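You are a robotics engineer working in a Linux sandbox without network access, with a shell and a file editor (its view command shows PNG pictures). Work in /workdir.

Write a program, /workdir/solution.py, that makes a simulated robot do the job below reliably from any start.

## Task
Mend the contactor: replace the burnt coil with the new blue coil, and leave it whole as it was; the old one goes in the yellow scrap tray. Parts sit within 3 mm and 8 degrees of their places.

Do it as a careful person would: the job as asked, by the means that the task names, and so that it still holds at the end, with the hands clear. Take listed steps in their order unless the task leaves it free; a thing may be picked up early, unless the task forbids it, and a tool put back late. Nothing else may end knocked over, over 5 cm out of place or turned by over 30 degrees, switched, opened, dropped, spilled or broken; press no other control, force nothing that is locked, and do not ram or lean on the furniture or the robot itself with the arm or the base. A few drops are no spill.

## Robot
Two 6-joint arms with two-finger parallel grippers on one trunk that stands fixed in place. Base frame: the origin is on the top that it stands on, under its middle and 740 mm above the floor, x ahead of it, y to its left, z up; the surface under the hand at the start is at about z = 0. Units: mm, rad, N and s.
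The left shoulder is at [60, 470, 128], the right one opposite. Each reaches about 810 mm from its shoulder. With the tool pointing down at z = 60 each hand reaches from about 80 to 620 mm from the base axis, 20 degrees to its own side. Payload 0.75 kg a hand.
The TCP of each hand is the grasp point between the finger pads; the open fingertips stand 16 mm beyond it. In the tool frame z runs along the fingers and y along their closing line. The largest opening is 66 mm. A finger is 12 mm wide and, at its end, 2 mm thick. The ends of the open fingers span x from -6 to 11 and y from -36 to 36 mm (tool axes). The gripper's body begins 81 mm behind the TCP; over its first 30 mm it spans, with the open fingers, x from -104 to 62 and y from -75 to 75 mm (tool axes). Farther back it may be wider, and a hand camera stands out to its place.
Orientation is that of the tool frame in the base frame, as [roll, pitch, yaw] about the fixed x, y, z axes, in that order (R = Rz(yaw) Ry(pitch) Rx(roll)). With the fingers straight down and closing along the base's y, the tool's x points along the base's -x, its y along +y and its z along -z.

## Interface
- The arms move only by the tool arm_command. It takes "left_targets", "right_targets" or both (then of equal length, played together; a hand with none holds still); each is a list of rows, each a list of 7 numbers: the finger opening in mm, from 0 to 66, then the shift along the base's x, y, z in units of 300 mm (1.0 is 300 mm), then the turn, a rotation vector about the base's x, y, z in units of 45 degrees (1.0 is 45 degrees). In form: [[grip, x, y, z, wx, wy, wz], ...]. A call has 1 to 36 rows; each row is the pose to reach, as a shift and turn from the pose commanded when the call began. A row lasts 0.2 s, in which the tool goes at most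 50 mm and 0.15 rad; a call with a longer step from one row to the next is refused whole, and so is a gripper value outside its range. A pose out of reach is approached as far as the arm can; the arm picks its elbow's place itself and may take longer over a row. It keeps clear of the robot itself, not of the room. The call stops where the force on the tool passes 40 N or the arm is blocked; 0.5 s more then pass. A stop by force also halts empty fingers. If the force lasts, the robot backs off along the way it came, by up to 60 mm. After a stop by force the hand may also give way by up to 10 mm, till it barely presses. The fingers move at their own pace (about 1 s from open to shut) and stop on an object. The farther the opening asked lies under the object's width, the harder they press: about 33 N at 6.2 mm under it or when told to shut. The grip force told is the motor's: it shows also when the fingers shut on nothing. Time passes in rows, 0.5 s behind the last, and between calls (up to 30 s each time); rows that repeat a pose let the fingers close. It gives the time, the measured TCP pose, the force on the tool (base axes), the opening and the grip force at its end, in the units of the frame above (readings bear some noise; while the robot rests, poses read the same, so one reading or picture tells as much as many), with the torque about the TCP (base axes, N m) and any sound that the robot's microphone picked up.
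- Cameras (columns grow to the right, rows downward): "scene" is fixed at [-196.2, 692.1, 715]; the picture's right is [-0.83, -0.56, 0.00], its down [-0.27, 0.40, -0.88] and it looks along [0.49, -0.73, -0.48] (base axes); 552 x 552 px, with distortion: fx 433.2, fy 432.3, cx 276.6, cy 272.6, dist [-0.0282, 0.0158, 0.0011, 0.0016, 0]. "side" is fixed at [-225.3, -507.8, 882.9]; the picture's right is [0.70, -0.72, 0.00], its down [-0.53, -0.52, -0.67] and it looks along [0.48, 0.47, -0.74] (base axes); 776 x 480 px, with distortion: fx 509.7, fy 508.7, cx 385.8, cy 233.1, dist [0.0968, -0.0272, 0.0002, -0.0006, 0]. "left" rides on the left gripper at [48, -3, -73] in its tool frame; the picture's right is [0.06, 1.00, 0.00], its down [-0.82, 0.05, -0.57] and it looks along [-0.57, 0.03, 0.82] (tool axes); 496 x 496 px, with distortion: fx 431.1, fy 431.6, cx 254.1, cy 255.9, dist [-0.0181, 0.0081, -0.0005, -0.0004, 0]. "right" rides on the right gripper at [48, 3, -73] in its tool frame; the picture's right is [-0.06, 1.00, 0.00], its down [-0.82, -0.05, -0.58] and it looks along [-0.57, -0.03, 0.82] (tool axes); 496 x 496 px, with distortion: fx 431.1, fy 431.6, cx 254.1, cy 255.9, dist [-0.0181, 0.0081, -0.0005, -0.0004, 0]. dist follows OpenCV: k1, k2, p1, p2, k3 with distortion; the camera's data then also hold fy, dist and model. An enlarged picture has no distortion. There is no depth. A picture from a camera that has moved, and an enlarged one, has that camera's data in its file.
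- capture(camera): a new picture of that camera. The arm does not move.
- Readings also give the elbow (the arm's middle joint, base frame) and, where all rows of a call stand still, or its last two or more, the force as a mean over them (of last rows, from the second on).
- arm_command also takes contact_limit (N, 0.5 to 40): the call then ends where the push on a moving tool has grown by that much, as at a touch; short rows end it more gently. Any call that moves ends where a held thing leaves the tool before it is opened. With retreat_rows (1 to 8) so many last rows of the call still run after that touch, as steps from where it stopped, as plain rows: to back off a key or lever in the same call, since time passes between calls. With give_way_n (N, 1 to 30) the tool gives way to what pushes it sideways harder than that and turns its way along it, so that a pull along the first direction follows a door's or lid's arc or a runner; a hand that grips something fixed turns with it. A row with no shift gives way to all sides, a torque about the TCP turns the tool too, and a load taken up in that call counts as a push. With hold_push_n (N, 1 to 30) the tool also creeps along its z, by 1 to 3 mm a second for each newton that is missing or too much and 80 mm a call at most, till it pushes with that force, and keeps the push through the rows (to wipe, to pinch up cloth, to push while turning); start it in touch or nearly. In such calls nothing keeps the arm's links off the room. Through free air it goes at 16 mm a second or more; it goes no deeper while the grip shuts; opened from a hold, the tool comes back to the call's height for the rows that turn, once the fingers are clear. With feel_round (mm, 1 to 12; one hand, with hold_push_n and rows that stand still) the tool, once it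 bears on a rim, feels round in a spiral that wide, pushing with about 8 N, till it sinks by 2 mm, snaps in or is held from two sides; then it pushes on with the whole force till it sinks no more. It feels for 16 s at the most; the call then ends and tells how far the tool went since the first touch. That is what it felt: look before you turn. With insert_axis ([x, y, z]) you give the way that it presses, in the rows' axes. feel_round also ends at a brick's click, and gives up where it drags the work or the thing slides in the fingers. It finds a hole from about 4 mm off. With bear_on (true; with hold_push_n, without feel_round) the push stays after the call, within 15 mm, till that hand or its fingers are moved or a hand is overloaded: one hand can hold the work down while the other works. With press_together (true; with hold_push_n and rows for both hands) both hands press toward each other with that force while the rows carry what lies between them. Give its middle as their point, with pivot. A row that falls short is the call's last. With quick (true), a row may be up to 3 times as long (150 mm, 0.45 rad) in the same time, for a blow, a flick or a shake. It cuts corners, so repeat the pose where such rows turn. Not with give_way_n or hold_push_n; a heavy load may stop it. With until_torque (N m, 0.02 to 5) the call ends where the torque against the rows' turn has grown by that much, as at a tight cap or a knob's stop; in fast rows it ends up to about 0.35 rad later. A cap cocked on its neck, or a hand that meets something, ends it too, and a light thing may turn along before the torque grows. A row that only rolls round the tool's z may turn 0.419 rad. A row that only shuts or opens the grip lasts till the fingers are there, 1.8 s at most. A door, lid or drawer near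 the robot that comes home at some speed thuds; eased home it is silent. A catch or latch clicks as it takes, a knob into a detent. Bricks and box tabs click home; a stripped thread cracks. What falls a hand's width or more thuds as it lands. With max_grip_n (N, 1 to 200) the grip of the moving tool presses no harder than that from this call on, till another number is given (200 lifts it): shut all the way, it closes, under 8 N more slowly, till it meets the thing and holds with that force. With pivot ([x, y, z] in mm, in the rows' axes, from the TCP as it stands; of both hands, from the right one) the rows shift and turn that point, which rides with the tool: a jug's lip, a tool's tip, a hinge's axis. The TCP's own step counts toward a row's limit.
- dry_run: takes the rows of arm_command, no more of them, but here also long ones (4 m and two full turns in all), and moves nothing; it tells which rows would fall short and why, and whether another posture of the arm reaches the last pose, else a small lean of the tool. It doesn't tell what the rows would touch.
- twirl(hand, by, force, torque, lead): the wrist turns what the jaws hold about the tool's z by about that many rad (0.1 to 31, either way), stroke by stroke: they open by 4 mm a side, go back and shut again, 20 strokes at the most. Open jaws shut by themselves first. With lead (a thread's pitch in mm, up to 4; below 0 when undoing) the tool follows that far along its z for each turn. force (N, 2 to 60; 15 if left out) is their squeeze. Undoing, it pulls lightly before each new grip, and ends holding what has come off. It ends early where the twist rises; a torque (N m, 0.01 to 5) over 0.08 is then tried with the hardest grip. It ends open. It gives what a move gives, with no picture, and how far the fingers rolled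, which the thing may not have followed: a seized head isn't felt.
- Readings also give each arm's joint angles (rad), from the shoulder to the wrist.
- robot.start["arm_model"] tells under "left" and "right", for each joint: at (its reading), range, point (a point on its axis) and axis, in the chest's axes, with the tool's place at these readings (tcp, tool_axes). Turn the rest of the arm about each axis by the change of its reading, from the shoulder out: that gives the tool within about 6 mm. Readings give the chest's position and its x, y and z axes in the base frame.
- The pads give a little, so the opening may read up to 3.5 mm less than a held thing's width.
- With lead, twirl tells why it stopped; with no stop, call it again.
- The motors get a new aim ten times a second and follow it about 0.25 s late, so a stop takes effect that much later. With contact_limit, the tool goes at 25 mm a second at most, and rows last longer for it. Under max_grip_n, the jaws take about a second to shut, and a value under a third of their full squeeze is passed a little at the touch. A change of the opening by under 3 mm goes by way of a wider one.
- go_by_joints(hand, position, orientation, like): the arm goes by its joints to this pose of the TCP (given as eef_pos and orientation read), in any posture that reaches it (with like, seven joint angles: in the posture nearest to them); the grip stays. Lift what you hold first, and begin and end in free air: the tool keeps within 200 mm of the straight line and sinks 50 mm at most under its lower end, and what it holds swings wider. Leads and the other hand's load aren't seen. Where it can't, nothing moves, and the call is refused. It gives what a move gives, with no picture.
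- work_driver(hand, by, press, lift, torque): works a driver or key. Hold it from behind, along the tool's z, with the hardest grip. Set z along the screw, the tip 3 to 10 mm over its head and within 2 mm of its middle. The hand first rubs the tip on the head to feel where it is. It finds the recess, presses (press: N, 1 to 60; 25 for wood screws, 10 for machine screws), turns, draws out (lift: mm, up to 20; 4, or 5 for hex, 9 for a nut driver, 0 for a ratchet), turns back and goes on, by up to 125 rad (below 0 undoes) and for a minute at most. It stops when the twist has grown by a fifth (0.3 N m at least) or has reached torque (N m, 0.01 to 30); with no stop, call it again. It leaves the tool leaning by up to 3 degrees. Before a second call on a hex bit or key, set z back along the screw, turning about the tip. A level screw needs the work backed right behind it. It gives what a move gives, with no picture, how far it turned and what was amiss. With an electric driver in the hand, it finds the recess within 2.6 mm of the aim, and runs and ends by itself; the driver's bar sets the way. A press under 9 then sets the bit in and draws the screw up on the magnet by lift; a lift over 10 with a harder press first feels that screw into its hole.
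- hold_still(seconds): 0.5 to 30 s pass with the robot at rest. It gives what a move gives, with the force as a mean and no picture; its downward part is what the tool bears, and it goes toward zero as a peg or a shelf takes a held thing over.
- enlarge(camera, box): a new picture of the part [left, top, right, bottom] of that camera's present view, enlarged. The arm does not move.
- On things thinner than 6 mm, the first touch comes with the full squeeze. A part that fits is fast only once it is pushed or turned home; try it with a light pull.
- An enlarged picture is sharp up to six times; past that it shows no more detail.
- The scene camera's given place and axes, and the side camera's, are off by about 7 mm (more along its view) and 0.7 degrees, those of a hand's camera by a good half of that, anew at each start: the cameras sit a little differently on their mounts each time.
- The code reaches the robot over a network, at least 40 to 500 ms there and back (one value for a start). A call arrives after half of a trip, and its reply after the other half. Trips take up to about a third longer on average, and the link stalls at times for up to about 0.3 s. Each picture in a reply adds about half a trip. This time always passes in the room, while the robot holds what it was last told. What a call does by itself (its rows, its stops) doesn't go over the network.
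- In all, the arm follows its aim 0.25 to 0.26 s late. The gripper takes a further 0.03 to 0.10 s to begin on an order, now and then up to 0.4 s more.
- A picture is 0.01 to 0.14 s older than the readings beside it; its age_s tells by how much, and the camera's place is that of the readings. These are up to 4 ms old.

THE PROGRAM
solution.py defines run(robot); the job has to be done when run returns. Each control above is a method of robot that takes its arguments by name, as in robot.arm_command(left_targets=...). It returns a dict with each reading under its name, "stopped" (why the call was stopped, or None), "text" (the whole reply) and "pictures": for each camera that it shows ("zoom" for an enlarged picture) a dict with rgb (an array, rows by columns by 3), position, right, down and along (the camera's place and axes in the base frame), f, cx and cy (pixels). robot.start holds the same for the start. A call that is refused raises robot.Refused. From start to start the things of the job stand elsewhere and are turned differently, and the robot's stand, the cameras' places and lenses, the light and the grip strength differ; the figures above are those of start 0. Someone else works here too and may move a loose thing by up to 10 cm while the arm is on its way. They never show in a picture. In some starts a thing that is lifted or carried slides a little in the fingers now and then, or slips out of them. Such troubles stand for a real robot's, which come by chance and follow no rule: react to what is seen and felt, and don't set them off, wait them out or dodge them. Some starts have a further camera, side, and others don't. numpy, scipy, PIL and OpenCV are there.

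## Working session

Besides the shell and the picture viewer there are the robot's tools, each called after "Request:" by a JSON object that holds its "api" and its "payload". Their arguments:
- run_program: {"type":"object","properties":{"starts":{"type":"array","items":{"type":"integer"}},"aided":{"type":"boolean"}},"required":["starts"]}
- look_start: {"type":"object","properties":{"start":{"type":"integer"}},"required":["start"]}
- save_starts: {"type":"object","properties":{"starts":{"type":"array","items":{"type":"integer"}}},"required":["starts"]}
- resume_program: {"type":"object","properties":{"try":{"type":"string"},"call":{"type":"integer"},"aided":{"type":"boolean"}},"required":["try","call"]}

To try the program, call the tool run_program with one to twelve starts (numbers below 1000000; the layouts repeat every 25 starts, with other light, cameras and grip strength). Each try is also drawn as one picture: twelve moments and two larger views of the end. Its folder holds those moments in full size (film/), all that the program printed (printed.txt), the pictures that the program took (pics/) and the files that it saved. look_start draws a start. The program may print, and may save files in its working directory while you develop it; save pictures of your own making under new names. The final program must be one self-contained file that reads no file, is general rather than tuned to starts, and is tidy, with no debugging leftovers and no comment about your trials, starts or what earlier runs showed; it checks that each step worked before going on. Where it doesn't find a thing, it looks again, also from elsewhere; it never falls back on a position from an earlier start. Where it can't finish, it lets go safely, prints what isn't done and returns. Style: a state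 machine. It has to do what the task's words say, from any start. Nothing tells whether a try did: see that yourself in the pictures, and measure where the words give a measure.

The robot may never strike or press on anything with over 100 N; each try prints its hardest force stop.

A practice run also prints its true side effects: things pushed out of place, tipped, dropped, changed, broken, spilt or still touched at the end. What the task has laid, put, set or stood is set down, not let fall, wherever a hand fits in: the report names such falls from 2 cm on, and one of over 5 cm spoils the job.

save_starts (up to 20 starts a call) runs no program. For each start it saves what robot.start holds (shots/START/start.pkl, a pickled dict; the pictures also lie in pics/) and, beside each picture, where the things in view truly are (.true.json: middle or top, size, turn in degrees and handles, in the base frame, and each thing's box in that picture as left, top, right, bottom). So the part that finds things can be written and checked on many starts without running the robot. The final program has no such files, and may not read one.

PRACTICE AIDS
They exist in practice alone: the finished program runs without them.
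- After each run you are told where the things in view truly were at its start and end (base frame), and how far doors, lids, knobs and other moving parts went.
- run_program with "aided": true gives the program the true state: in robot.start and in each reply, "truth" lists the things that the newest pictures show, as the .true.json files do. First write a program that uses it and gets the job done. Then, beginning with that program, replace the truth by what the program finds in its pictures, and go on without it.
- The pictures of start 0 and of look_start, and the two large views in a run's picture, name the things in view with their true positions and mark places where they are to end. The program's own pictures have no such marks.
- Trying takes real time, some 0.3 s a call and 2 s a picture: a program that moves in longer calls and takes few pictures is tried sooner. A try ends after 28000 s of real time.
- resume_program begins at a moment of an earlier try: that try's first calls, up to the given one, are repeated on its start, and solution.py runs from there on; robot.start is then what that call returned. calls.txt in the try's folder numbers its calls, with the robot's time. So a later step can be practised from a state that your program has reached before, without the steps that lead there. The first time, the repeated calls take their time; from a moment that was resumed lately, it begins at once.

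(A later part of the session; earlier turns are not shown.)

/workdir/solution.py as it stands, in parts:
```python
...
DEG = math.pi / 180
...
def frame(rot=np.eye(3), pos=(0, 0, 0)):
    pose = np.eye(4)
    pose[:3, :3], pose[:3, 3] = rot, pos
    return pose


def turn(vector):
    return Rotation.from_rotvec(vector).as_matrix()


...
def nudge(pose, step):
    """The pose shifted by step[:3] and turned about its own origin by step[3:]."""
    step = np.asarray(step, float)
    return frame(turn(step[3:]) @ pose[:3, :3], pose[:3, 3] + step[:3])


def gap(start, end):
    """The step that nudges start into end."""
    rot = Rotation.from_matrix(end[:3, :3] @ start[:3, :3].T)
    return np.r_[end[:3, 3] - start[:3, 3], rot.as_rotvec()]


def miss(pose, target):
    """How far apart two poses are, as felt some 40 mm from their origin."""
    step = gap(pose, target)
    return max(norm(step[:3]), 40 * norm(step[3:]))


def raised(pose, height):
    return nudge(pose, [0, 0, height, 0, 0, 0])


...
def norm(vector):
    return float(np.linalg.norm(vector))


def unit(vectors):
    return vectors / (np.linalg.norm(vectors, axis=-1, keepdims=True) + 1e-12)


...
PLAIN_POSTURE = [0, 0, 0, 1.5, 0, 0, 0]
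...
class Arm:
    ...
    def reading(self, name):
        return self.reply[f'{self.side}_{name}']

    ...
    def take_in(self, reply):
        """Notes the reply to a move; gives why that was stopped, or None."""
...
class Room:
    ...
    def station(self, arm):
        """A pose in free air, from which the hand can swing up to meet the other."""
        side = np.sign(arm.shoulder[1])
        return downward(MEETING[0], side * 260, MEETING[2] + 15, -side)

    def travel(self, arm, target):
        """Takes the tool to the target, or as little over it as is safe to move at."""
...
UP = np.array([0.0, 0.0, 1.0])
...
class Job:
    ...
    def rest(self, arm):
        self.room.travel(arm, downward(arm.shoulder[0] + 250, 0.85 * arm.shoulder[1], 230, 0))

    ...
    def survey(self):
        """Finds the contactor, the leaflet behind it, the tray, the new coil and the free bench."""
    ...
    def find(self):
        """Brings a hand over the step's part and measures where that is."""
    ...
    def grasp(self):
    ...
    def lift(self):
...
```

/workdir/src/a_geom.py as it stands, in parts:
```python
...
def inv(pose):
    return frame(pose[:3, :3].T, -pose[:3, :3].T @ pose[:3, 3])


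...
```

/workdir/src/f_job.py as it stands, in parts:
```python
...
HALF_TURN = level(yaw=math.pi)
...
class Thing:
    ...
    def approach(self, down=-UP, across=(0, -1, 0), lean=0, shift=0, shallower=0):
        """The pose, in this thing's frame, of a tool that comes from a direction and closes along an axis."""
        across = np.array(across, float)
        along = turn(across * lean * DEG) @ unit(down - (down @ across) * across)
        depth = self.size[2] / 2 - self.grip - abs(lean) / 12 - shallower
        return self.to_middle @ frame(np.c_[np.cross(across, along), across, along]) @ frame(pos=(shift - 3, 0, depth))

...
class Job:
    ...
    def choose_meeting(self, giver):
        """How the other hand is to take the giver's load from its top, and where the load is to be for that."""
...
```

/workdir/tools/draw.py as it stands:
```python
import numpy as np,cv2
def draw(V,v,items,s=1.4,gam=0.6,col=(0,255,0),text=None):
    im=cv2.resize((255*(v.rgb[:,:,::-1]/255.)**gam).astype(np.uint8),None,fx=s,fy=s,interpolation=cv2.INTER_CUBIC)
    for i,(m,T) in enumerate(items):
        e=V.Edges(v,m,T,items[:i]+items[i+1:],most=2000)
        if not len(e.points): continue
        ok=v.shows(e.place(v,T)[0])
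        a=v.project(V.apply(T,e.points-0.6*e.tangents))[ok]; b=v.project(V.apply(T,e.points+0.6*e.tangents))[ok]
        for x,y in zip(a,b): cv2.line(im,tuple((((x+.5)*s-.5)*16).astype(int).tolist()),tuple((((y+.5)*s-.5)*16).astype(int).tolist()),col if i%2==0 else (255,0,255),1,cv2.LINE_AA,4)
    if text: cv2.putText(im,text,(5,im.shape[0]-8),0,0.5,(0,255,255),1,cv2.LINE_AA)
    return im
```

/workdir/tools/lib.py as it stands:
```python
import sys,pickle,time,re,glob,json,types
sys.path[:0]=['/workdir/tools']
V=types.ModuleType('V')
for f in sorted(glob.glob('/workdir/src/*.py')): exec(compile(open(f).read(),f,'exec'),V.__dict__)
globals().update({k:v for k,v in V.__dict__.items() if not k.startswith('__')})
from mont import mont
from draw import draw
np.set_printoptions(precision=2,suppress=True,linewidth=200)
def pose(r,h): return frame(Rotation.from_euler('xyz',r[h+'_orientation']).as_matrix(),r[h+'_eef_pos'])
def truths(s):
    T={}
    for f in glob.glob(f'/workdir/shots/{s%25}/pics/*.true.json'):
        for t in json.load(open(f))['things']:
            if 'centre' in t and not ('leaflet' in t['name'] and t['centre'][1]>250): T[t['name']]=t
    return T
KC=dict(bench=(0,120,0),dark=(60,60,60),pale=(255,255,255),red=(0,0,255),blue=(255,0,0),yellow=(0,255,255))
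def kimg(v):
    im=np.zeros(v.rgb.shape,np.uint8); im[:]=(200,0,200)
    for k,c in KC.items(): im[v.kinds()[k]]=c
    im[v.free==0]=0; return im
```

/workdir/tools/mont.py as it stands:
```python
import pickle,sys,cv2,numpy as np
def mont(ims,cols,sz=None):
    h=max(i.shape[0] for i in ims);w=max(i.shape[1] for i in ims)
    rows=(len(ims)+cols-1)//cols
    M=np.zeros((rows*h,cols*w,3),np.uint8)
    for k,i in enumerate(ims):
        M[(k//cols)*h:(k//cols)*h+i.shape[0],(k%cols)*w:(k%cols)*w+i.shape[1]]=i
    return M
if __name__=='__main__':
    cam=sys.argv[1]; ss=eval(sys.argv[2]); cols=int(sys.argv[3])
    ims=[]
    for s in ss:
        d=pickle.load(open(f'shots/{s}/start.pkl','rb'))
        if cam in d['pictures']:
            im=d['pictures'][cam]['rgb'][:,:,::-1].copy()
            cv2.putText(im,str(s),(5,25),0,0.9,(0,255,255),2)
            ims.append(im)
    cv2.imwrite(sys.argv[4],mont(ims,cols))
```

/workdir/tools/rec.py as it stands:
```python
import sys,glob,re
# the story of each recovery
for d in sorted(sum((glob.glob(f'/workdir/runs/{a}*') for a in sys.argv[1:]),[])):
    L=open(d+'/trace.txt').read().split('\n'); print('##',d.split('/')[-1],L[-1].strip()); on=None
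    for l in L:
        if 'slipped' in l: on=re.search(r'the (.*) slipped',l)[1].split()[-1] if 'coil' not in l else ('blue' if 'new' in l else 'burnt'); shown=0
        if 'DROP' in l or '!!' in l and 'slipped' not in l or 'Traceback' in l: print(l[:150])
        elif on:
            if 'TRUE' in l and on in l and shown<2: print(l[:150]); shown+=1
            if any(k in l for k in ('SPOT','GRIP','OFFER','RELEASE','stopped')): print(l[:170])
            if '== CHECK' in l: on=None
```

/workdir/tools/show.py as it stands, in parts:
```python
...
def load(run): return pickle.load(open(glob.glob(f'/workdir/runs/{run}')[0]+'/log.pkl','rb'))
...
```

Request:
{"api": "run_program", "payload": {"starts": [46,47], "aided": true}}

```text
start 46: the program ran to its end; ended at 850 s after 436 calls; force stops 0; side effects: none; picture: runs/015_start46/film.png
truly, at the start (base frame, mm): new blue coil middle [233.0, 137.0, 13.0], turned 46.0 degrees; white coil retainer middle [250.0, -70.0, 51.0], turned -90.0 degrees; red armature middle [250.0, -70.0, 72.0], turned -90.0 degrees; grey arc cover middle [250.0, -70.0, 90.0], turned -90.0 degrees; burnt coil middle [250.0, -70.0, 33.0], turned -90.0 degrees; scrap tray top [220.0, -257.0, 4.0], turned -104.0 degrees; leaflet middle [482.0, 39.0, 133.0], turned -95.0 degrees; yellow scrap tray middle [220.0, -257.0, 15.0], turned -104.0 degrees; clear fuse cover middle [320.0, 210.0, 18.0], turned -90.0 degrees; green fuse middle [220.0, 225.0, 15.0], turned -90.0 degrees; insulating tape middle [495.0, -400.0, 10.0], turned 90.0 degrees; clear fuse cover middle [320.0, 270.0, 18.0], turned -90.0 degrees; red fuse middle [220.0, 271.0, 15.0], turned -90.0 degrees; green fuse middle [220.0, 317.0, 15.0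], turned -90.0 degrees; clear fuse cover middle [320.0, 330.0, 18.0], turned -90.0 degrees; marker pen middle [595.0, -470.0, 9.0], turned 115.0 degrees
truly, at the end (base frame, mm): new blue coil middle [249.0, -70.0, 33.0], turned 90.0 degrees; white coil retainer middle [249.0, -70.0, 51.0], turned -90.0 degrees; red armature middle [250.0, -69.0, 72.0], turned -90.0 degrees; grey arc cover middle [128.0, -18.0, 27.0], turned -63.0 degrees; burnt coil middle [222.0, -256.0, 17.0], turned -104.0 degrees; scrap tray top [220.0, -257.0, 4.0], turned -104.0 degrees; clear fuse cover middle [320.0, 330.0, 18.0], turned -90.0 degrees; green fuse middle [220.0, 317.0, 15.0], turned -90.0 degrees; clear fuse cover middle [320.0, 270.0, 18.0], turned -90.0 degrees; red fuse middle [220.0, 271.0, 15.0], turned -90.0 degrees; insulating tape middle [495.0, -400.0, 10.0], turned 90.0 degrees; clear fuse cover middle [320.0, 210.0, 18.0], turned -90.0 degrees; yellow scrap tray middle [220.0, -257.0, 15.0], turned -104.0 degrees; leaflet middle [554.0, 510.0, 133.0], turned -90.0 degrees; green fuse middle [220.0, 225.0, 15.0], turned -90.0 degrees; marker pen middle [595.0, -470.0, 9.0], turned 115.0 degrees
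PARK: the arc cover slipped out of the fingers
PARK: the retainer slipped out of the fingers
FIT: the new coil slipped out of the fingers
FIT: the arc cover slipped out of the fingers
GRASP: the fingers did not get the arc cover
GRASP: the fingers met something at the arc cover
GRASP: the arc cover is no longer under the hand
GRASP: the fingers met something at the arc cover
Not done: fit the arc cover

start 47: the program ran to its end; ended at 427 s after 239 calls; force stops 0; side effects: none; picture: runs/015_start47/film.png
truly, at the start (base frame, mm): new blue coil middle [207.0, 131.0, 13.0], turned -137.0 degrees; white coil retainer middle [250.0, -70.0, 51.0], turned -90.0 degrees; grey arc cover middle [250.0, -70.0, 90.0], turned -90.0 degrees; burnt coil middle [250.0, -70.0, 33.0], turned -90.0 degrees; scrap tray top [223.0, -230.0, 4.0], turned -77.0 degrees; leaflet middle [446.0, -109.0, 133.0], turned -92.0 degrees; clear fuse cover middle [320.0, 210.0, 18.0], turned -90.0 degrees; yellow scrap tray middle [223.0, -230.0, 15.0], turned -77.0 degrees; green fuse middle [220.0, 225.0, 15.0], turned -90.0 degrees; clear fuse cover middle [320.0, 270.0, 18.0], turned -90.0 degrees; red fuse middle [220.0, 271.0, 15.0], turned -90.0 degrees; insulating tape middle [495.0, -400.0, 10.0], turned 90.0 degrees; green fuse middle [220.0, 317.0, 15.0], turned -90.0 degrees; clear fuse cover middle [320.0, 330.0, 18.0], turned -90.0 degrees; marker pen middle [595.0, -470.0, 9.0], turned 115.0 degrees
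truly, at the end (base frame, mm): new blue coil middle [77.0, 273.0, 22.0], turned -64.0 degrees; white coil retainer middle [258.0, 64.0, 5.0], turned -90.0 degrees; red armature middle [90.0, -226.0, 12.0], turned -90.0 degrees; grey arc cover middle [138.0, -102.0, 12.0], turned -91.0 degrees; burnt coil middle [223.0, -230.0, 17.0], turned -107.0 degrees; scrap tray top [223.0, -230.0, 4.0], turned -77.0 degrees; clear fuse cover middle [320.0, 330.0, 18.0], turned -90.0 degrees; green fuse middle [220.0, 317.0, 15.0], turned -90.0 degrees; clear fuse cover middle [320.0, 270.0, 18.0], turned -90.0 degrees; red fuse middle [231.0, 270.0, 15.0], turned -90.0 degrees; clear fuse cover middle [320.0, 210.0, 18.0], turned -90.0 degrees; green fuse middle [220.0, 225.0, 15.0], turned -90.0 degrees; insulating tape middle [495.0, -400.0, 10.0], turned 90.0 degrees; yellow scrap tray middle [223.0, -230.0, 15.0], turned -77.0 degrees; leaflet middle [554.0, 510.0, 133.0], turned -90.0 degrees; leaflet middle [446.0, -109.0, 133.0], turned -92.0 degrees
PARK: the arc cover slipped out of the fingers
FIT: the new coil slipped out of the fingers
OFFER: it found no way there; nothing moved
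OFFER: it found no way there; nothing moved
OFFER: it found no way there; nothing moved
OFFER: it found no way there; nothing moved
Not done: fit the new coil, fit the retainer, fit the armature, fit the arc cover
```

```bash
cd /workdir; python tools/rec.py 015; grep -A8 -m1 "== OFFER" runs/015_start47/trace.txt | cut -c1-200; grep -n "go_by" runs/015_start47/calls.txt | head -3 | cut -c1-400
```

```text
## 015_start46 850.1 cpu 994 pictures 121
  97.1 DROP nasty arc cover (240.1 -87.0 140.0 y-91.3 t36.9)
 107.9       TRUE grey arc cover [335.0, -177.0, 12.0] -82.0 180
 107.9   SPOT v19 arc cover no 151s
 139.5   SPOT v20 arc cover no 81s
 173.2   SPOT v22 arc cover (326.0 -172.4 12.3 y-81.3 t179.8) 72s
 173.2   GRIP right across [0. 1. 0.] along [-0.  0.  1.] at [9. 0. 2.] clear 5 spare 0
 218.8       TRUE grey arc cover [333.0, -178.0, 33.0] -82.0 180
 218.8 == OFFER arc cover
 248.8 == RELEASE arc cover
 336.1 DROP retainer (196.2 -108.1 105.5 y-89.3 t0.2)
 342.1       TRUE white coil retainer [250.0, -70.0, 51.0] -90.0 0
 342.1   SPOT v43 retainer (240.5 -67.0 51.1 y-90.0 t0.4) 84s
 342.1   GRIP right across [ 0. -1.  0.] along [-0.  0. -1.] at [-3.  0. 18.] clear 2 spare 100
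 384.3       TRUE white coil retainer [250.0, -70.0, 63.0] -90.0 1
 455.2 DROP nasty new coil (159.4 62.5 113.2 y-87.2 t14.5)
 466.8       TRUE new blue coil [155.0, 62.0, 13.0] 132.0 0
 466.8   SPOT v63 new coil (145.6 65.5 12.2 y-47.3 t0.5) 31s
 466.8   GRIP right across [ 0. -1.  0.] along [-0.  0. -1.] at [-3.   0.  28.5] clear 29 spare 29
 508.9       TRUE new blue coil [155.0, 59.0, 26.0] 132.0 2
 637.3 DROP nasty arc cover (214.7 -47.7 157.1 y-105.6 t50.5)
 649.4       TRUE grey arc cover [155.0, -35.0, 27.0] -52.0 90
 649.4   SPOT v106 arc cover (199.7 -94.9 72.0 y-89.0 t93.9) 140s
 649.4   GRIP right across [ 0.  0. -1.] along [-0.1  1.   0. ] at [ -1.6 -10.3  12. ] clear -2 spare 100
 698.3 !! Setback('the fingers did not get the arc cover')
 705.6   SPOT v111 arc cover (193.6 -90.7 32.8 y-89.1 t87.4) 118s
 705.6   GRIP right across [ 0.  0. -1.] along [0.1 1.  0. ] at [-4.  -9.6 12. ] clear -6 spare 83
 745.8  r #401 cmd n11 g36 (194.1 -85.0 63.1 y-89.5 t7.0) o35.2 F [-0.7 -1.   3.5] cont=20 stopped in row 10 (right hand): the force on the tool changed by as much as was
 745.8 !! Setback('the fingers met something at the arc cover')
 752.9       TRUE grey arc cover [148.0, -29.0, 27.0] -55.0 90
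 752.9   SPOT v114 arc cover (194.8 -93.0 36.3 y-89.5 t89.5) 129s
 752.9   GRIP right across [ 0.  0. -1.] along [0.2 1.  0. ] at [-5.  -9.2 12. ] clear -4 spare 88
 788.9 !! Setback('the arc cover is no longer under the hand')
 796.7   SPOT v117 arc cover (193.3 -79.6 34.9 y-89.3 t87.0) 102s
 796.7   GRIP right across [ 0.  0. -1.] along [0.1 1.  0. ] at [-4.2 -9.6 12. ] clear -3 spare 78
 841.2  r #431 cmd n11 g36 (194.8 -78.1 59.0 y-89.7 t8.1) o35.2 F [-0.6 -0.5  0.6] cont=20 stopped in row 11 (right hand): the force on the tool changed by as much as was
 841.2 !! Setback('the fingers met something at the arc cover')
## 015_start47 427.1 cpu 227 pictures 59
  92.7 DROP nasty arc cover (188.3 -81.3 143.3 y-85.2 t38.1)
 104.1       TRUE grey arc cover [74.0, -102.0, 12.0] -40.0 180
 104.1   SPOT v19 arc cover (73.5 -104.4 12.3 y-40.1 t178.7) 128s
 104.1   GRIP right across [ 0. -1.  0.] along [0. 0. 1.] at [2.8 0.  1.9] clear 55 spare 17
 150.3       TRUE grey arc cover [74.0, -104.0, 34.0] -40.0 179
 150.3 == OFFER arc cover
 180.0 == RELEASE arc cover
 335.2 DROP nasty new coil (183.9 27.7 154.2 y-94.9 t39.9)
 346.6       TRUE new blue coil [165.0, 167.0, 22.0] -45.0 90
 346.6   SPOT v54 new coil (166.0 167.6 19.4 y-45.8 t89.3) 55s
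 346.6   GRIP left across [0. 0. 1.] along [-0.  1.  0.] at [  3.  -15.5  13. ] clear 76 spare 117
 394.4       TRUE new blue coil [165.0, 166.0, 44.0] -46.0 89
 394.4 == OFFER new coil
 399.5 !! Refused('it found no way there; nothing moved')
 400.7 == OFFER new coil
 402.1 !! Refused('it found no way there; nothing moved')
 403.3 == OFFER new coil
 404.7 !! Refused('it found no way there; nothing moved')
 405.9 == OFFER new coil
 407.2 !! Refused('it found no way there; nothing moved')
 150.3 == OFFER arc cover
 152.5  r #77 cmd n3 g0 (76.8 -106.9 66.8 y140.1 t1.5) o53.0 F [-0.3  0.  -3.7]   
 156.2  r #78 cmd n15 g0 (200.4 -259.3 242.8 y-124.0 t4.2) o53.0 F [-0.2  0.6 -2.6]   
 160.2  r #79 swing (189.0 16.9 211.7 y-179.8 t89.9) [1.1 0.1 0.  2.2 2.5 0.9 0.4] 
 160.2       TRUE grey arc cover [187.0, 30.0, 215.0] 24.0 89
 160.2    v24 cover 0.79/272 (188.8 14.7 214.8 y26.7 t88.9) d 0.4 0.4 m0
 163.8  l #81 cmd n10 g66 (196.4 256.6 240.0 y122.5 t2.6) o65.8 F [-0.9  2.  -2.1]   
 166.4  l #82 swing (179.0 188.2 219.2 y-109.4 t72.8) [ 0.6 -0.6  0.   2.6  1.6  0.9  1.1] 
 168.1  l #83 cmd n5 g66 (182.4 99.0 233.1 y-98.0 t76.9) o65.8 F [-1.   2.3 -0.6]   
79:79 160.2 s go_by_joints
82:82 166.4 s go_by_joints
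95:95 187.6 s go_by_joints
```

```bash
cd /workdir; sed -n '/ 394.4 == LIFT/,+1p;/== OFFER new/,+4p' runs/015_start47/trace.txt | head -8 | cut -c1-200; tail -22 runs/015_start47/calls.txt | head -8; cd tools; cat > t7.py <<'E'
from lib import *
s=pickle.load(open('/workdir/shots/0/start.pkl','rb'))
class R: start=s; Refused=Exception
j=Job(R()); g=j.left; g.load=j.new
g.hold=inv(j.new.approach(np.array([0,1.,0]),(0,0,1)))
a,m=j.choose_meeting(g); print(a); print(m); print(m@inv(g.hold)); print(m@a)
E
python t7.py; python show.py 3 1.2 015_start46 19 20 22 106 111 114
```

```text
 394.4 == OFFER new coil
 396.8  l #222 cmd n3 g0 (170.3 164.7 83.6 y134.4 t0.7) o22.8 F [ 0.4 -0.6 -4.7]   
 399.5  l #223 cmd n10 g0 (204.1 260.2 240.1 y125.0 t1.0) o22.8 F [ 0.9 -0.1 -3.9]   
 399.5  l #224 swing (204.1 260.2 240.1 y125.0 t1.0) [ 0.9 -0.3  0.   1.9  0.1  1.7  0. ] 
 399.5 !! Refused('it found no way there; nothing moved')
 400.7 == OFFER new coil
 402.1  l #226 cmd n2 g0 (201.9 258.8 244.5 y122.7 t0.6) o22.8 F [ 2.  -3.2  0.8]   
 402.1  l #227 swing (201.9 258.8 244.5 y122.7 t0.6) [ 0.9 -0.4  0.   1.9  0.1  1.6  0. ] 
214 386.5 s arm_command
215 387.5 s arm_command
216 387.7 s capture
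217 390.4 s arm_command
218 390.5 s capture
219 392.7 s arm_command
220 394.4 s arm_command
221 394.5 s capture
[[ 0.  -1.   0.   0. ]
 [-1.   0.   0.   3. ]
 [ 0.   0.  -1.  28.5]
 [ 0.   0.   0.   1. ]]
[[ -0.98   0.01  -0.19 202.53]
 [  0.    -1.    -0.06 -97.19]
 [ -0.19  -0.06   0.98 212.27]
 [  0.     0.     0.     1.  ]]
[[  0.98  -0.19   0.01 196.91]
 [ -0.    -0.06  -1.   -82.45]
 [  0.19   0.98  -0.06 225.29]
 [  0.     0.     0.     1.  ]]
[[  -0.01    0.98    0.19  197.02]
 [   1.     -0.      0.06 -101.81]
 [   0.06    0.19   -0.98  240.01]
 [   0.      0.      0.      1.  ]]
```

View /workdir/view/a.png

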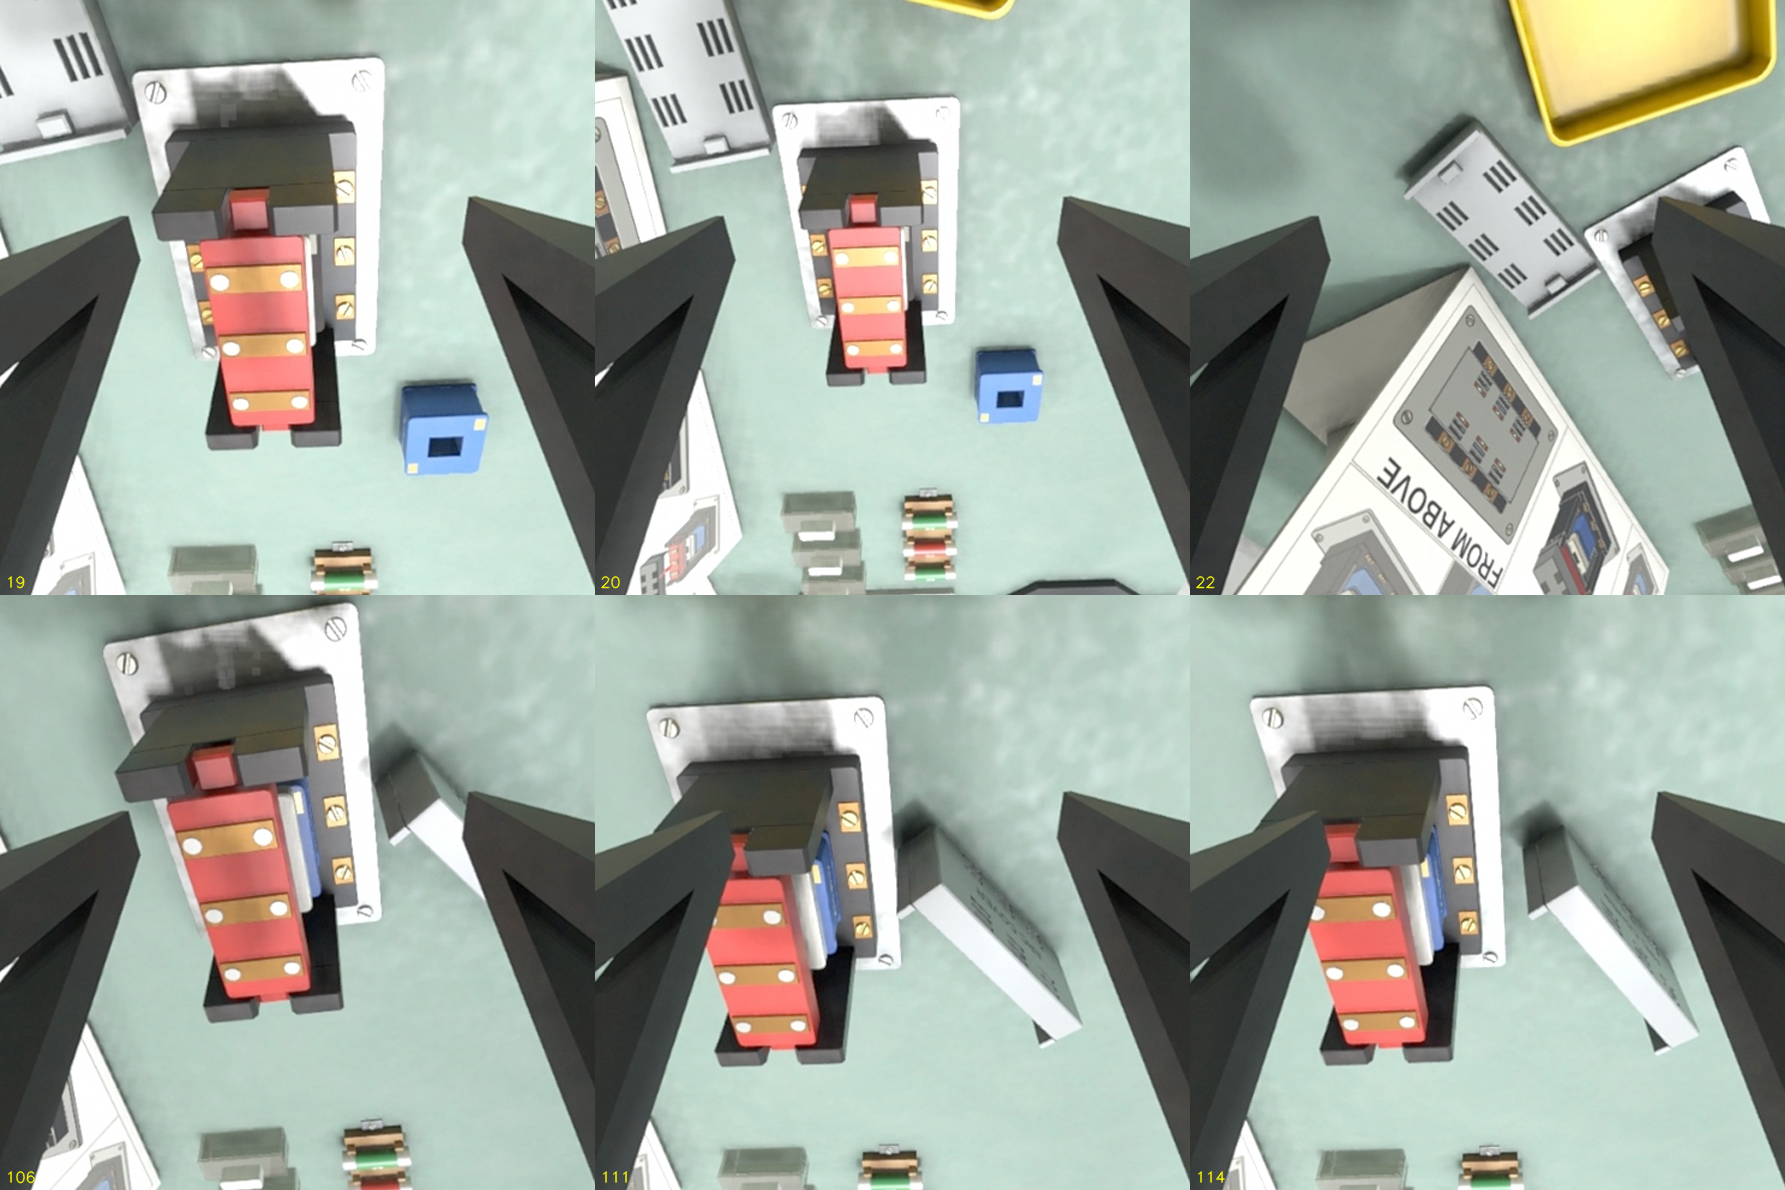

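```bash
cd /workdir; cat src/*.py > solution.py; cat >> solution.py <<'E'

np.set_printoptions(precision=2, suppress=True, linewidth=200)
def run(robot):
    r = robot.start
    def P(r): return frame(Rotation.from_euler('xyz', r['left_orientation']).as_matrix(), r['left_eef_pos'])
    def show(r, s): print(s, r['t'], P(r)[:3, 3], P(r)[:3, 2], np.array(r['left_joint angles']), r['stopped'])
    print(r['right_eef_pos'], np.array(r['left_joint angles']))
    T = np.array([[0.98, -0.19, 0.01, 196.91], [0, -0.06, -1, -82.45], [0.19, 0.98, -0.06, 225.29], [0, 0, 0, 1]]); T[:3, :3] = Rotation.from_matrix(T[:3, :3]).as_matrix()
    def rows(steps): return [[0.0, *map(float, s[:3] / 300), *map(float, s[3:] / (45 * DEG))] for s in steps]
    g = gap(P(r), T)
    print(robot.dry_run(left_targets=rows([g * k / 16 for k in range(1, 17)]))['text'][:900])
    def gj(T, **k):
        try: q = robot.go_by_joints(hand='left', position=T[:3, 3].tolist(), orientation=Rotation.from_matrix(T[:3, :3]).as_euler('xyz').tolist(), **k); show(q, 'gj'); return q
        except robot.Refused as e: print('refused', k, e)
    S = P(r)
    for k in (dict(like=PLAIN_POSTURE), {}, dict(like=[1.1, 0, 0, 1.9, -0.5, -0.7, 1.5]), dict(like=[1.1, 0, 0, 1.9, -0.5, -0.7, -1.5])):
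        q = gj(T, **k)
        if q: r = gj(S, like=r['left_joint angles']) or q
    # Cartesian: pitch up in the arm's plane, then on to the target
    S = P(r); out = unit(np.r_[S[:2, 3] - (60, 470), 0]); axis = np.cross(out, UP)
    M = nudge(S, np.r_[out * 200, axis * math.pi / 2])
    for A in (M, T, M, S):
        g = gap(P(r), A); n = math.ceil(max(norm(g[:3]) / 30, norm(g[3:]) / 0.12))
        r = robot.arm_command(left_targets=rows([g * k / n for k in range(1, n + 1)])); show(r, f'cart {n} miss {miss(P(r), A):.0f}')
E
```

```text
(no output)
```

Request:
{"api": "resume_program", "payload": {"try": "015_start47", "call": 223, "aided": true}}

```text
start 47: the program ran to its end; ended at 434 s after 13 calls; force stops 0; side effects: none; picture: runs/016_start47/film.png
truly, at the start (base frame, mm): new blue coil middle [207.0, 131.0, 13.0], turned -137.0 degrees; white coil retainer middle [250.0, -70.0, 51.0], turned -90.0 degrees; grey arc cover middle [250.0, -70.0, 90.0], turned -90.0 degrees; burnt coil middle [250.0, -70.0, 33.0], turned -90.0 degrees; scrap tray top [223.0, -230.0, 4.0], turned -77.0 degrees; leaflet middle [446.0, -109.0, 133.0], turned -92.0 degrees; clear fuse cover middle [320.0, 210.0, 18.0], turned -90.0 degrees; yellow scrap tray middle [223.0, -230.0, 15.0], turned -77.0 degrees; green fuse middle [220.0, 225.0, 15.0], turned -90.0 degrees; clear fuse cover middle [320.0, 270.0, 18.0], turned -90.0 degrees; red fuse middle [220.0, 271.0, 15.0], turned -90.0 degrees; insulating tape middle [495.0, -400.0, 10.0], turned 90.0 degrees; green fuse middle [220.0, 317.0, 15.0], turned -90.0 degrees; clear fuse cover middle [320.0, 330.0, 18.0], turned -90.0 degrees; marker pen middle [595.0, -470.0, 9.0], turned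 115.0 degrees
truly, at the end (base frame, mm): new blue coil middle [177.0, -16.0, 30.0], turned -98.0 degrees; white coil retainer middle [259.0, 62.0, 5.0], turned -90.0 degrees; red armature middle [89.0, -225.0, 12.0], turned -89.0 degrees; grey arc cover middle [124.0, -36.0, 12.0], turned -52.0 degrees; burnt coil middle [223.0, -230.0, 17.0], turned -107.0 degrees; scrap tray top [223.0, -230.0, 4.0], turned -77.0 degrees; clear fuse cover middle [320.0, 210.0, 18.0], turned -90.0 degrees; green fuse middle [220.0, 225.0, 15.0], turned -90.0 degrees; clear fuse cover middle [320.0, 270.0, 18.0], turned -90.0 degrees; red fuse middle [220.0, 271.0, 15.0], turned -90.0 degrees; green fuse middle [220.0, 317.0, 15.0], turned -90.0 degrees; clear fuse cover middle [320.0, 330.0, 18.0], turned -90.0 degrees; insulating tape middle [495.0, -400.0, 10.0], turned 90.0 degrees; yellow scrap tray middle [223.0, -230.0, 15.0], turned -77.0 degrees; leaflet middle [446.0, -109.0, 133.0], turned -92.0 degrees; marker pen middle [595.0, -470.0, 9.0], turned 115.0 degrees
[309.8, -393.8, 238.6] [ 0.93 -0.34  0.    1.92  0.07  1.61  0.02]
left hand would fall short: row 14, 15, 16 (row 14: joint 4 at its end (1 is at the shoulder); short by 20.0 mm and 0.157 rad; another posture of the arm reaches the last pose)
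gj 403.1 [198.  -82.2 220.4] [ 0.01 -1.   -0.07] [ 1.2   0.25  0.    1.93 -0.64 -0.62 -1.25] None
gj 406.4 [195.7 261.4 223.4] [-0.1   0.01 -1.  ] [ 0.94 -0.32  0.    1.92  0.07  1.61  0.02] None
gj 409.7 [198.5 -81.3 219.4] [ 0.01 -1.   -0.08] [ 1.2   0.24  0.    1.93 -0.64 -0.62 -1.25] None
gj 413.1 [195.2 261.8 223.3] [-0.1   0.01 -0.99] [ 0.93 -0.32  0.    1.93  0.07  1.61  0.02] None
gj 416.4 [198.2 -81.5 218.4] [ 0.02 -1.   -0.08] [ 1.2   0.25  0.    1.93 -0.63 -0.62 -1.26] None
gj 419.7 [195.8 261.7 224.5] [-0.09  0.   -1.  ] [ 0.93 -0.33  0.    1.93  0.07  1.6   0.02] None
gj 423.0 [198.4 -81.5 218.2] [ 0.01 -1.   -0.08] [ 1.2   0.25  0.    1.93 -0.63 -0.62 -1.25] None
gj 426.4 [195.6 261.2 224.2] [-0.09  0.   -1.  ] [ 0.93 -0.33  0.    1.93  0.07  1.6   0.02] None
cart 14 miss 50 429.4 [277.3 135.2 228.8] [ 0.43 -0.81 -0.4 ] [ 0.92 -0.39  0.    2.36  1.47  0.15 -1.44] None
cart 17 miss 193 431.0 [264.2  98.2 224.6] [ 0.42 -0.85 -0.3 ] [ 1.04 -0.28  0.    2.37  2.81  0.21 -2.98] None
cart 3 miss 3 432.2 [304.8  92.  226.3] [ 0.48 -0.88 -0.05] [ 0.94 -0.11  0.    2.4   2.93  0.68 -2.98] None
cart 14 miss 154 433.8 [278.6 131.8 214.9] [ 0.43 -0.8  -0.41] [ 0.93 -0.35  0.    2.38  1.82  0.13 -1.82] None
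```

```bash
cd /workdir; cat src/*.py > solution.py; cat >> solution.py <<'E'

np.set_printoptions(precision=1, suppress=True, linewidth=200)
def run(robot):
    j = Job(robot); j.rest(j.left); j.rest(j.right)
    for arm in (j.left, j.right):
        s = np.sign(arm.shoulder[1]); S = j.room.station(arm); j.room.travel(arm, S)
        def gj(T, **k):
            try: q = robot.go_by_joints(hand=arm.side, position=T[:3, 3].tolist(), orientation=Rotation.from_matrix(T[:3, :3]).as_euler('xyz').tolist(), **k); arm.take_in(q); return q
            except robot.Refused as e: return None
        for y in (15, -85):
            out = []
            for roll in range(0, 360, 45):
                z = np.array([0, -s, -0.06]); z = unit(z); x = unit(UP - z * z[2]); R = np.c_[x, np.cross(z, x), z] @ turn([0, 0, roll * DEG])
                T = frame(R, (200, s * y, 225)); q = gj(T, like=PLAIN_POSTURE); tag = ''
                if not q: q = gj(T); tag = '*'
                out.append(f'{roll}{tag}:' + (str(np.array(arm.reading('joint angles'))[4:]) if q else 'NO'))
                if q and not gj(S, like=PLAIN_POSTURE): out.append('NOBACK'); gj(S)
                if abs(arm.reading('joint angles')[4]) > 1: out.append('FLIPPED')
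            print(arm.side, y, *out)
        j.rest(arm)
E
```

```text
(no output)
```

Request:
{"api": "run_program", "payload": {"starts": [47], "aided": true}}

```text
start 47: the program ran to its end; ended at 239 s after 71 calls; force stops 0; side effects: none; picture: runs/017_start47/film.png
truly, at the start (base frame, mm): new blue coil middle [207.0, 131.0, 13.0], turned -137.0 degrees; white coil retainer middle [250.0, -70.0, 51.0], turned -90.0 degrees; grey arc cover middle [250.0, -70.0, 90.0], turned -90.0 degrees; burnt coil middle [250.0, -70.0, 33.0], turned -90.0 degrees; scrap tray top [223.0, -230.0, 4.0], turned -77.0 degrees; leaflet middle [446.0, -109.0, 133.0], turned -92.0 degrees; clear fuse cover middle [320.0, 210.0, 18.0], turned -90.0 degrees; yellow scrap tray middle [223.0, -230.0, 15.0], turned -77.0 degrees; green fuse middle [220.0, 225.0, 15.0], turned -90.0 degrees; clear fuse cover middle [320.0, 270.0, 18.0], turned -90.0 degrees; red fuse middle [220.0, 271.0, 15.0], turned -90.0 degrees; insulating tape middle [495.0, -400.0, 10.0], turned 90.0 degrees; green fuse middle [220.0, 317.0, 15.0], turned -90.0 degrees; clear fuse cover middle [320.0, 330.0, 18.0], turned -90.0 degrees; marker pen middle [595.0, -470.0, 9.0], turned 115.0 degrees
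truly, at the end (base frame, mm): new blue coil middle [207.0, 131.0, 13.0], turned -137.0 degrees; white coil retainer middle [250.0, -70.0, 51.0], turned -90.0 degrees; grey arc cover middle [250.0, -70.0, 90.0], turned -90.0 degrees; burnt coil middle [250.0, -70.0, 33.0], turned -90.0 degrees; scrap tray top [223.0, -230.0, 4.0], turned -77.0 degrees; clear fuse cover middle [320.0, 330.0, 18.0], turned -90.0 degrees; green fuse middle [220.0, 317.0, 15.0], turned -90.0 degrees; clear fuse cover middle [320.0, 270.0, 18.0], turned -90.0 degrees; red fuse middle [220.0, 271.0, 15.0], turned -90.0 degrees; clear fuse cover middle [320.0, 210.0, 18.0], turned -90.0 degrees; insulating tape middle [495.0, -400.0, 10.0], turned 90.0 degrees; green fuse middle [220.0, 225.0, 15.0], turned -90.0 degrees; yellow scrap tray middle [223.0, -230.0, 15.0], turned -77.0 degrees; leaflet middle [554.0, 510.0, 133.0], turned -90.0 degrees; leaflet middle [446.0, -109.0, 133.0], turned -92.0 degrees; marker pen middle [595.0, -470.0, 9.0], turned 115.0 degrees
left 15 0:[2.4 0.8 0.6] 45:[ 2.4  0.8 -0.2] 90:[-0.7 -0.8  2.1] 135:[-0.8 -0.8  1.3] 180:[-0.8 -0.8  0.6] 225:[-0.8 -0.8 -0.2] 270:[-0.8 -0.8 -1. ] 315:[-0.8 -0.8 -1.8]
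left -85 0:[2.5 0.6 0.5] 45:[ 2.5  0.6 -0.2] 90:[-0.7 -0.6  2.1] 135:[-0.7 -0.6  1.3] 180:[-0.7 -0.6  0.5] 225:[-0.7 -0.6 -0.2] 270:[-0.7 -0.6 -1. ] 315:[-0.7 -0.6 -1.8]
right 15 0:[2.4 0.8 0.6] 45:[-0.7 -0.8 -1.8] 90:[-0.7 -0.8 -1. ] 135:[-0.7 -0.8 -0.2] 180:[-0.8 -0.8  0.6] 225:[-0.8 -0.8  1.3] 270:[-0.7 -0.8  2.1] 315:[ 2.4  0.8 -0.2]
right -85 0:[2.5 0.6 0.5] 45:[-0.7 -0.6 -1.8] 90:[-0.7 -0.6 -1. ] 135:[-0.7 -0.6 -0.2] 180:[-0.7 -0.6  0.5] 225:[-0.7 -0.6  1.3] 270:[-0.7 -0.6  2.1] 315:[ 2.5  0.6 -0.2]
```

```bash
cd /workdir; sed -n '/GRIP left/,/== OFFER new/p' runs/015_start47/trace.txt | tail -12 | cut -c1-160; cd tools; cat > t7.py <<'E'
from show import *
s=pickle.load(open('/workdir/shots/0/start.pkl','rb'))
class R: start=s; Refused=Exception
j=Job(R()); g=j.left; g.load=j.new
L=load('015_start47'); f=[f for f in L['fits'] if f['name']=='new'][-1]
tool=f['cam']@inv(g.mount); g.hold=inv(tool)@f['pose']
if g.hold[0,0]<0: g.hold=g.hold@HALF_TURN
print(f['sup'],g.hold)
a,m=j.choose_meeting(g); print(a); print(m); print(m@inv(g.hold)); print(m@a)
E
python t7.py
```

```text
 387.5    v56 housing 0.88/145 (251.5 -71.5 0.3 y-90.2 t0.1) d 0.6 0.1 m1
 387.5    v56 new 1.00/78 (158.6 158.1 21.9 y-45.5 t90.4) d 0.4 0.9 m0
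 390.4  l #217 cmd n8 g66 (168.8 164.8 36.5 y133.8 t1.0) o66.3 F [ 0.5 -0.7  2.3] cont=20  
 390.4    v57 housing 0.87/41 (251.5 -71.0 -0.3 y-90.3 t0.0) d 0.3 0.0 m0
 390.4    v57 new 1.00/78 (158.7 158.2 21.3 y-45.6 t90.3) d 0.6 0.2 m0
 392.7  l #219 cmd n2 g0 (168.3 165.3 35.4 y133.7 t1.0) o22.8 F [0.2 0.9 4.8]   
 392.7 == LIFT new coil
 394.4  l #220 cmd n5 g0 (169.5 165.5 57.2 y134.0 t0.9) o22.8 F [ 0.6 -0.7 -4. ]   
 394.4       TRUE new blue coil [165.0, 166.0, 44.0] -46.0 89
 394.4    v58 new 0.96/48 (158.8 158.0 42.5 y-45.9 t89.9) d 0.7 0.5 m0
 394.4    v58 housing 0.73/20 (251.3 -71.2 -0.0 y-90.3 t0.0) d 0.1 0.0 m0
 394.4 == OFFER new coil
0.9583333333333334 [[ 1.   -0.    0.    0.88]
 [-0.   -0.    1.   -8.9 ]
 [-0.   -1.   -0.   19.85]
 [ 0.    0.    0.    1.  ]]
[[ 0.  -1.   0.   0. ]
 [-1.   0.   0.   3. ]
 [ 0.   0.  -1.  28.5]
 [ 0.   0.   0.   1. ]]
[[  0.98  -0.01  -0.2  202.58]
 [  0.01   1.    -0.04 -97.49]
 [  0.2    0.03   0.98 212.27]
 [  0.     0.     0.     1.  ]]
[[  0.98  -0.2    0.01 199.73]
 [  0.    -0.04  -1.   -78.  ]
 [  0.2    0.98  -0.04 221.54]
 [  0.     0.     0.     1.  ]]
[[  0.01  -0.98   0.2  196.89]
 [ -1.    -0.01   0.04 -95.5 ]
 [ -0.03  -0.2   -0.98 240.28]
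 [  0.     0.     0.     1.  ]]
```

```bash
cd /workdir; cat src/*.py > solution.py; cat >> solution.py <<'E'

np.set_printoptions(precision=1, suppress=True, linewidth=200)
def run(robot):
    r = robot.start
    def P(r): return frame(Rotation.from_euler('xyz', r['left_orientation']).as_matrix(), r['left_eef_pos'])
    def gj(T, **k):
        try: return robot.go_by_joints(hand='left', position=T[:3, 3].tolist(), orientation=Rotation.from_matrix(T[:3, :3]).as_euler('xyz').tolist(), like=PLAIN_POSTURE)
        except robot.Refused as e: return None
    S = P(r); print(S[:3, 3])
    T = np.array([[0.98, -0.2, 0.01, 199.7], [0, -0.04, -1, -78], [0.2, 0.98, -0.04, 221.5], [0, 0, 0, 1]]); T[:3, :3] = Rotation.from_matrix(T[:3, :3]).as_matrix()
    for dz0 in (0, 15, -25, 50):
        gj(raised(S, dz0)); out = []
        for d in ((0, 0, 0), (0, 0, -10), (0, 0, 10), (0, 0, 40), (0, 25, 0), (0, -25, 0), (25, 0, 0), (-25, 0, 0)):
            q = gj(nudge(T, [*d, 0, 0, 0])); out.append(f'{d}:' + ('ok' if q else 'NO'))
            if q and not gj(raised(S, dz0)): out.append('NOBACK')
        print(dz0, *out)
E
```

```text
(no output)
```

Request:
{"api": "resume_program", "payload": {"try": "015_start47", "call": 223, "aided": true}}

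```text
start 47: the program ran to its end; ended at 622 s after 68 calls; force stops 0; side effects: none; picture: runs/018_start47/film.png
truly, at the start (base frame, mm): new blue coil middle [207.0, 131.0, 13.0], turned -137.0 degrees; white coil retainer middle [250.0, -70.0, 51.0], turned -90.0 degrees; grey arc cover middle [250.0, -70.0, 90.0], turned -90.0 degrees; burnt coil middle [250.0, -70.0, 33.0], turned -90.0 degrees; scrap tray top [223.0, -230.0, 4.0], turned -77.0 degrees; leaflet middle [446.0, -109.0, 133.0], turned -92.0 degrees; clear fuse cover middle [320.0, 210.0, 18.0], turned -90.0 degrees; yellow scrap tray middle [223.0, -230.0, 15.0], turned -77.0 degrees; green fuse middle [220.0, 225.0, 15.0], turned -90.0 degrees; clear fuse cover middle [320.0, 270.0, 18.0], turned -90.0 degrees; red fuse middle [220.0, 271.0, 15.0], turned -90.0 degrees; insulating tape middle [495.0, -400.0, 10.0], turned 90.0 degrees; green fuse middle [220.0, 317.0, 15.0], turned -90.0 degrees; clear fuse cover middle [320.0, 330.0, 18.0], turned -90.0 degrees; marker pen middle [595.0, -470.0, 9.0], turned 115.0 degrees
truly, at the end (base frame, mm): new blue coil middle [177.0, -16.0, 30.0], turned -98.0 degrees; white coil retainer middle [259.0, 62.0, 5.0], turned -90.0 degrees; red armature middle [89.0, -225.0, 12.0], turned -89.0 degrees; grey arc cover middle [124.0, -36.0, 12.0], turned -52.0 degrees; burnt coil middle [223.0, -230.0, 17.0], turned -107.0 degrees; scrap tray top [223.0, -230.0, 4.0], turned -77.0 degrees; red fuse middle [220.0, 271.0, 15.0], turned -90.0 degrees; green fuse middle [220.0, 225.0, 15.0], turned -90.0 degrees; green fuse middle [220.0, 317.0, 15.0], turned -90.0 degrees; clear fuse cover middle [320.0, 270.0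, 18.0], turned -90.0 degrees; clear fuse cover middle [320.0, 210.0, 18.0], turned -90.0 degrees; clear fuse cover middle [320.0, 330.0, 18.0], turned -90.0 degrees; insulating tape middle [495.0, -400.0, 10.0], turned 90.0 degrees; yellow scrap tray middle [223.0, -230.0, 15.0], turned -77.0 degrees; leaflet middle [446.0, -109.0, 133.0], turned -92.0 degrees; marker pen middle [595.0, -470.0, 9.0], turned 115.0 degrees
[194.9 262.6 229.9]
0 (0, 0, 0):ok (0, 0, -10):ok (0, 0, 10):ok (0, 0, 40):ok (0, 25, 0):ok (0, -25, 0):ok (25, 0, 0):ok (-25, 0, 0):ok
15 (0, 0, 0):ok (0, 0, -10):ok (0, 0, 10):ok (0, 0, 40):ok (0, 25, 0):ok (0, -25, 0):ok (25, 0, 0):ok (-25, 0, 0):ok
-25 (0, 0, 0):ok (0, 0, -10):ok (0, 0, 10):ok (0, 0, 40):ok (0, 25, 0):ok (0, -25, 0):ok (25, 0, 0):ok (-25, 0, 0):ok
50 (0, 0, 0):ok (0, 0, -10):ok (0, 0, 10):ok (0, 0, 40):ok (0, 25, 0):ok (0, -25, 0):ok (25, 0, 0):ok (-25, 0, 0):ok
```

```bash
cd /workdir; cat src/*.py > solution.py; cat >> solution.py <<'E'

np.set_printoptions(precision=1, suppress=True, linewidth=200)
def run(robot):
    j = Job(robot); j.survey(); j.find(); j.grasp(); j.lift()
    arm = j.hand; print(arm.side)
    s = np.sign(arm.shoulder[1]); S = j.room.station(arm); j.room.travel(arm, S)
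    def gj(T, **k):
        try: q = robot.go_by_joints(hand=arm.side, position=T[:3, 3].tolist(), orientation=Rotation.from_matrix(T[:3, :3]).as_euler('xyz').tolist(), **k); arm.take_in(q); return q
        except robot.Refused as e: return None
    for y, zz in ((15, 225), (-80, 222), (-80, 260)):
        out = []
        for roll in (0, 80, 100, 180, 260, 280):
            z = np.array([0, -s, -0.04]); z = unit(z); x = unit(UP - z * z[2]); R = np.c_[x, np.cross(z, x), z] @ turn([0, 0, roll * DEG])
            T = frame(R, (200, s * y, zz)); q = gj(T, like=PLAIN_POSTURE); tag = ''
            if not q: q = gj(T); tag = '*'
            out.append(f'{roll}{tag}:' + (str(np.array(arm.reading('joint angles'))[4:]) if q else 'NO'))
            if q and not gj(S, like=PLAIN_POSTURE): out.append('NOBACK'); gj(S)
        print(arm.side, y, zz, *out, arm.reading('opening'))
E
```

```text
(no output)
```

Request:
{"api": "run_program", "payload": {"starts": [47], "aided": true}}

```text
start 47: the program ran to its end; ended at 174 s after 77 calls; force stops 0; side effects: ct coil is still touched; picture: runs/019_start47/film.png
truly, at the start (base frame, mm): new blue coil middle [207.0, 131.0, 13.0], turned -137.0 degrees; white coil retainer middle [250.0, -70.0, 51.0], turned -90.0 degrees; grey arc cover middle [250.0, -70.0, 90.0], turned -90.0 degrees; burnt coil middle [250.0, -70.0, 33.0], turned -90.0 degrees; scrap tray top [223.0, -230.0, 4.0], turned -77.0 degrees; leaflet middle [446.0, -109.0, 133.0], turned -92.0 degrees; clear fuse cover middle [320.0, 210.0, 18.0], turned -90.0 degrees; yellow scrap tray middle [223.0, -230.0, 15.0], turned -77.0 degrees; green fuse middle [220.0, 225.0, 15.0], turned -90.0 degrees; clear fuse cover middle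 [320.0, 270.0, 18.0], turned -90.0 degrees; red fuse middle [220.0, 271.0, 15.0], turned -90.0 degrees; insulating tape middle [495.0, -400.0, 10.0], turned 90.0 degrees; green fuse middle [220.0, 317.0, 15.0], turned -90.0 degrees; clear fuse cover middle [320.0, 330.0, 18.0], turned -90.0 degrees; marker pen middle [595.0, -470.0, 9.0], turned 115.0 degrees
truly, at the end (base frame, mm): new blue coil middle [204.0, 260.0, 216.0], turned -62.0 degrees; white coil retainer middle [250.0, -70.0, 51.0], turned -90.0 degrees; grey arc cover middle [250.0, -70.0, 90.0], turned -90.0 degrees; burnt coil middle [250.0, -70.0, 33.0], turned -90.0 degrees; scrap tray top [223.0, -230.0, 4.0], turned -77.0 degrees; red fuse middle [220.0, 271.0, 15.0], turned -90.0 degrees; green fuse middle [220.0, 225.0, 15.0], turned -90.0 degrees; green fuse middle [220.0, 317.0, 15.0], turned -90.0 degrees; clear fuse cover middle [320.0, 270.0, 18.0], turned -90.0 degrees; clear fuse cover middle [320.0, 210.0, 18.0], turned -90.0 degrees; clear fuse cover middle [320.0, 330.0, 18.0], turned -90.0 degrees; insulating tape middle [495.0, -400.0, 10.0], turned 90.0 degrees; yellow scrap tray middle [223.0, -230.0, 15.0], turned -77.0 degrees; leaflet middle [446.0, -109.0, 133.0], turned -92.0 degrees; marker pen middle [595.0, -470.0, 9.0], turned 115.0 degrees
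left
left 15 225 0:[2.4 0.8 0.5] 80*:[ 2.4  0.8 -0.9] 100*:[ 2.4  0.8 -1.2] 180*:[ 2.4  0.8 -2.6] 260*:[2.4 0.8 2.3] 280*:[2.4 0.8 1.9] 43.3
left -80 222 0:[2.5 0.7 0.5] 80*:[ 2.5  0.7 -0.9] 100*:[ 2.5  0.7 -1.2] 180*:[ 2.5  0.7 -2.6] 260*:NO 280*:NO 43.4
left -80 260 0:[2.4 0.6 0.6] 80*:[ 2.4  0.6 -0.8] 100*:[ 2.4  0.6 -1.1] 180*:[ 2.4  0.6 -2.5] 260*:NO 280*:NO 43.9
```

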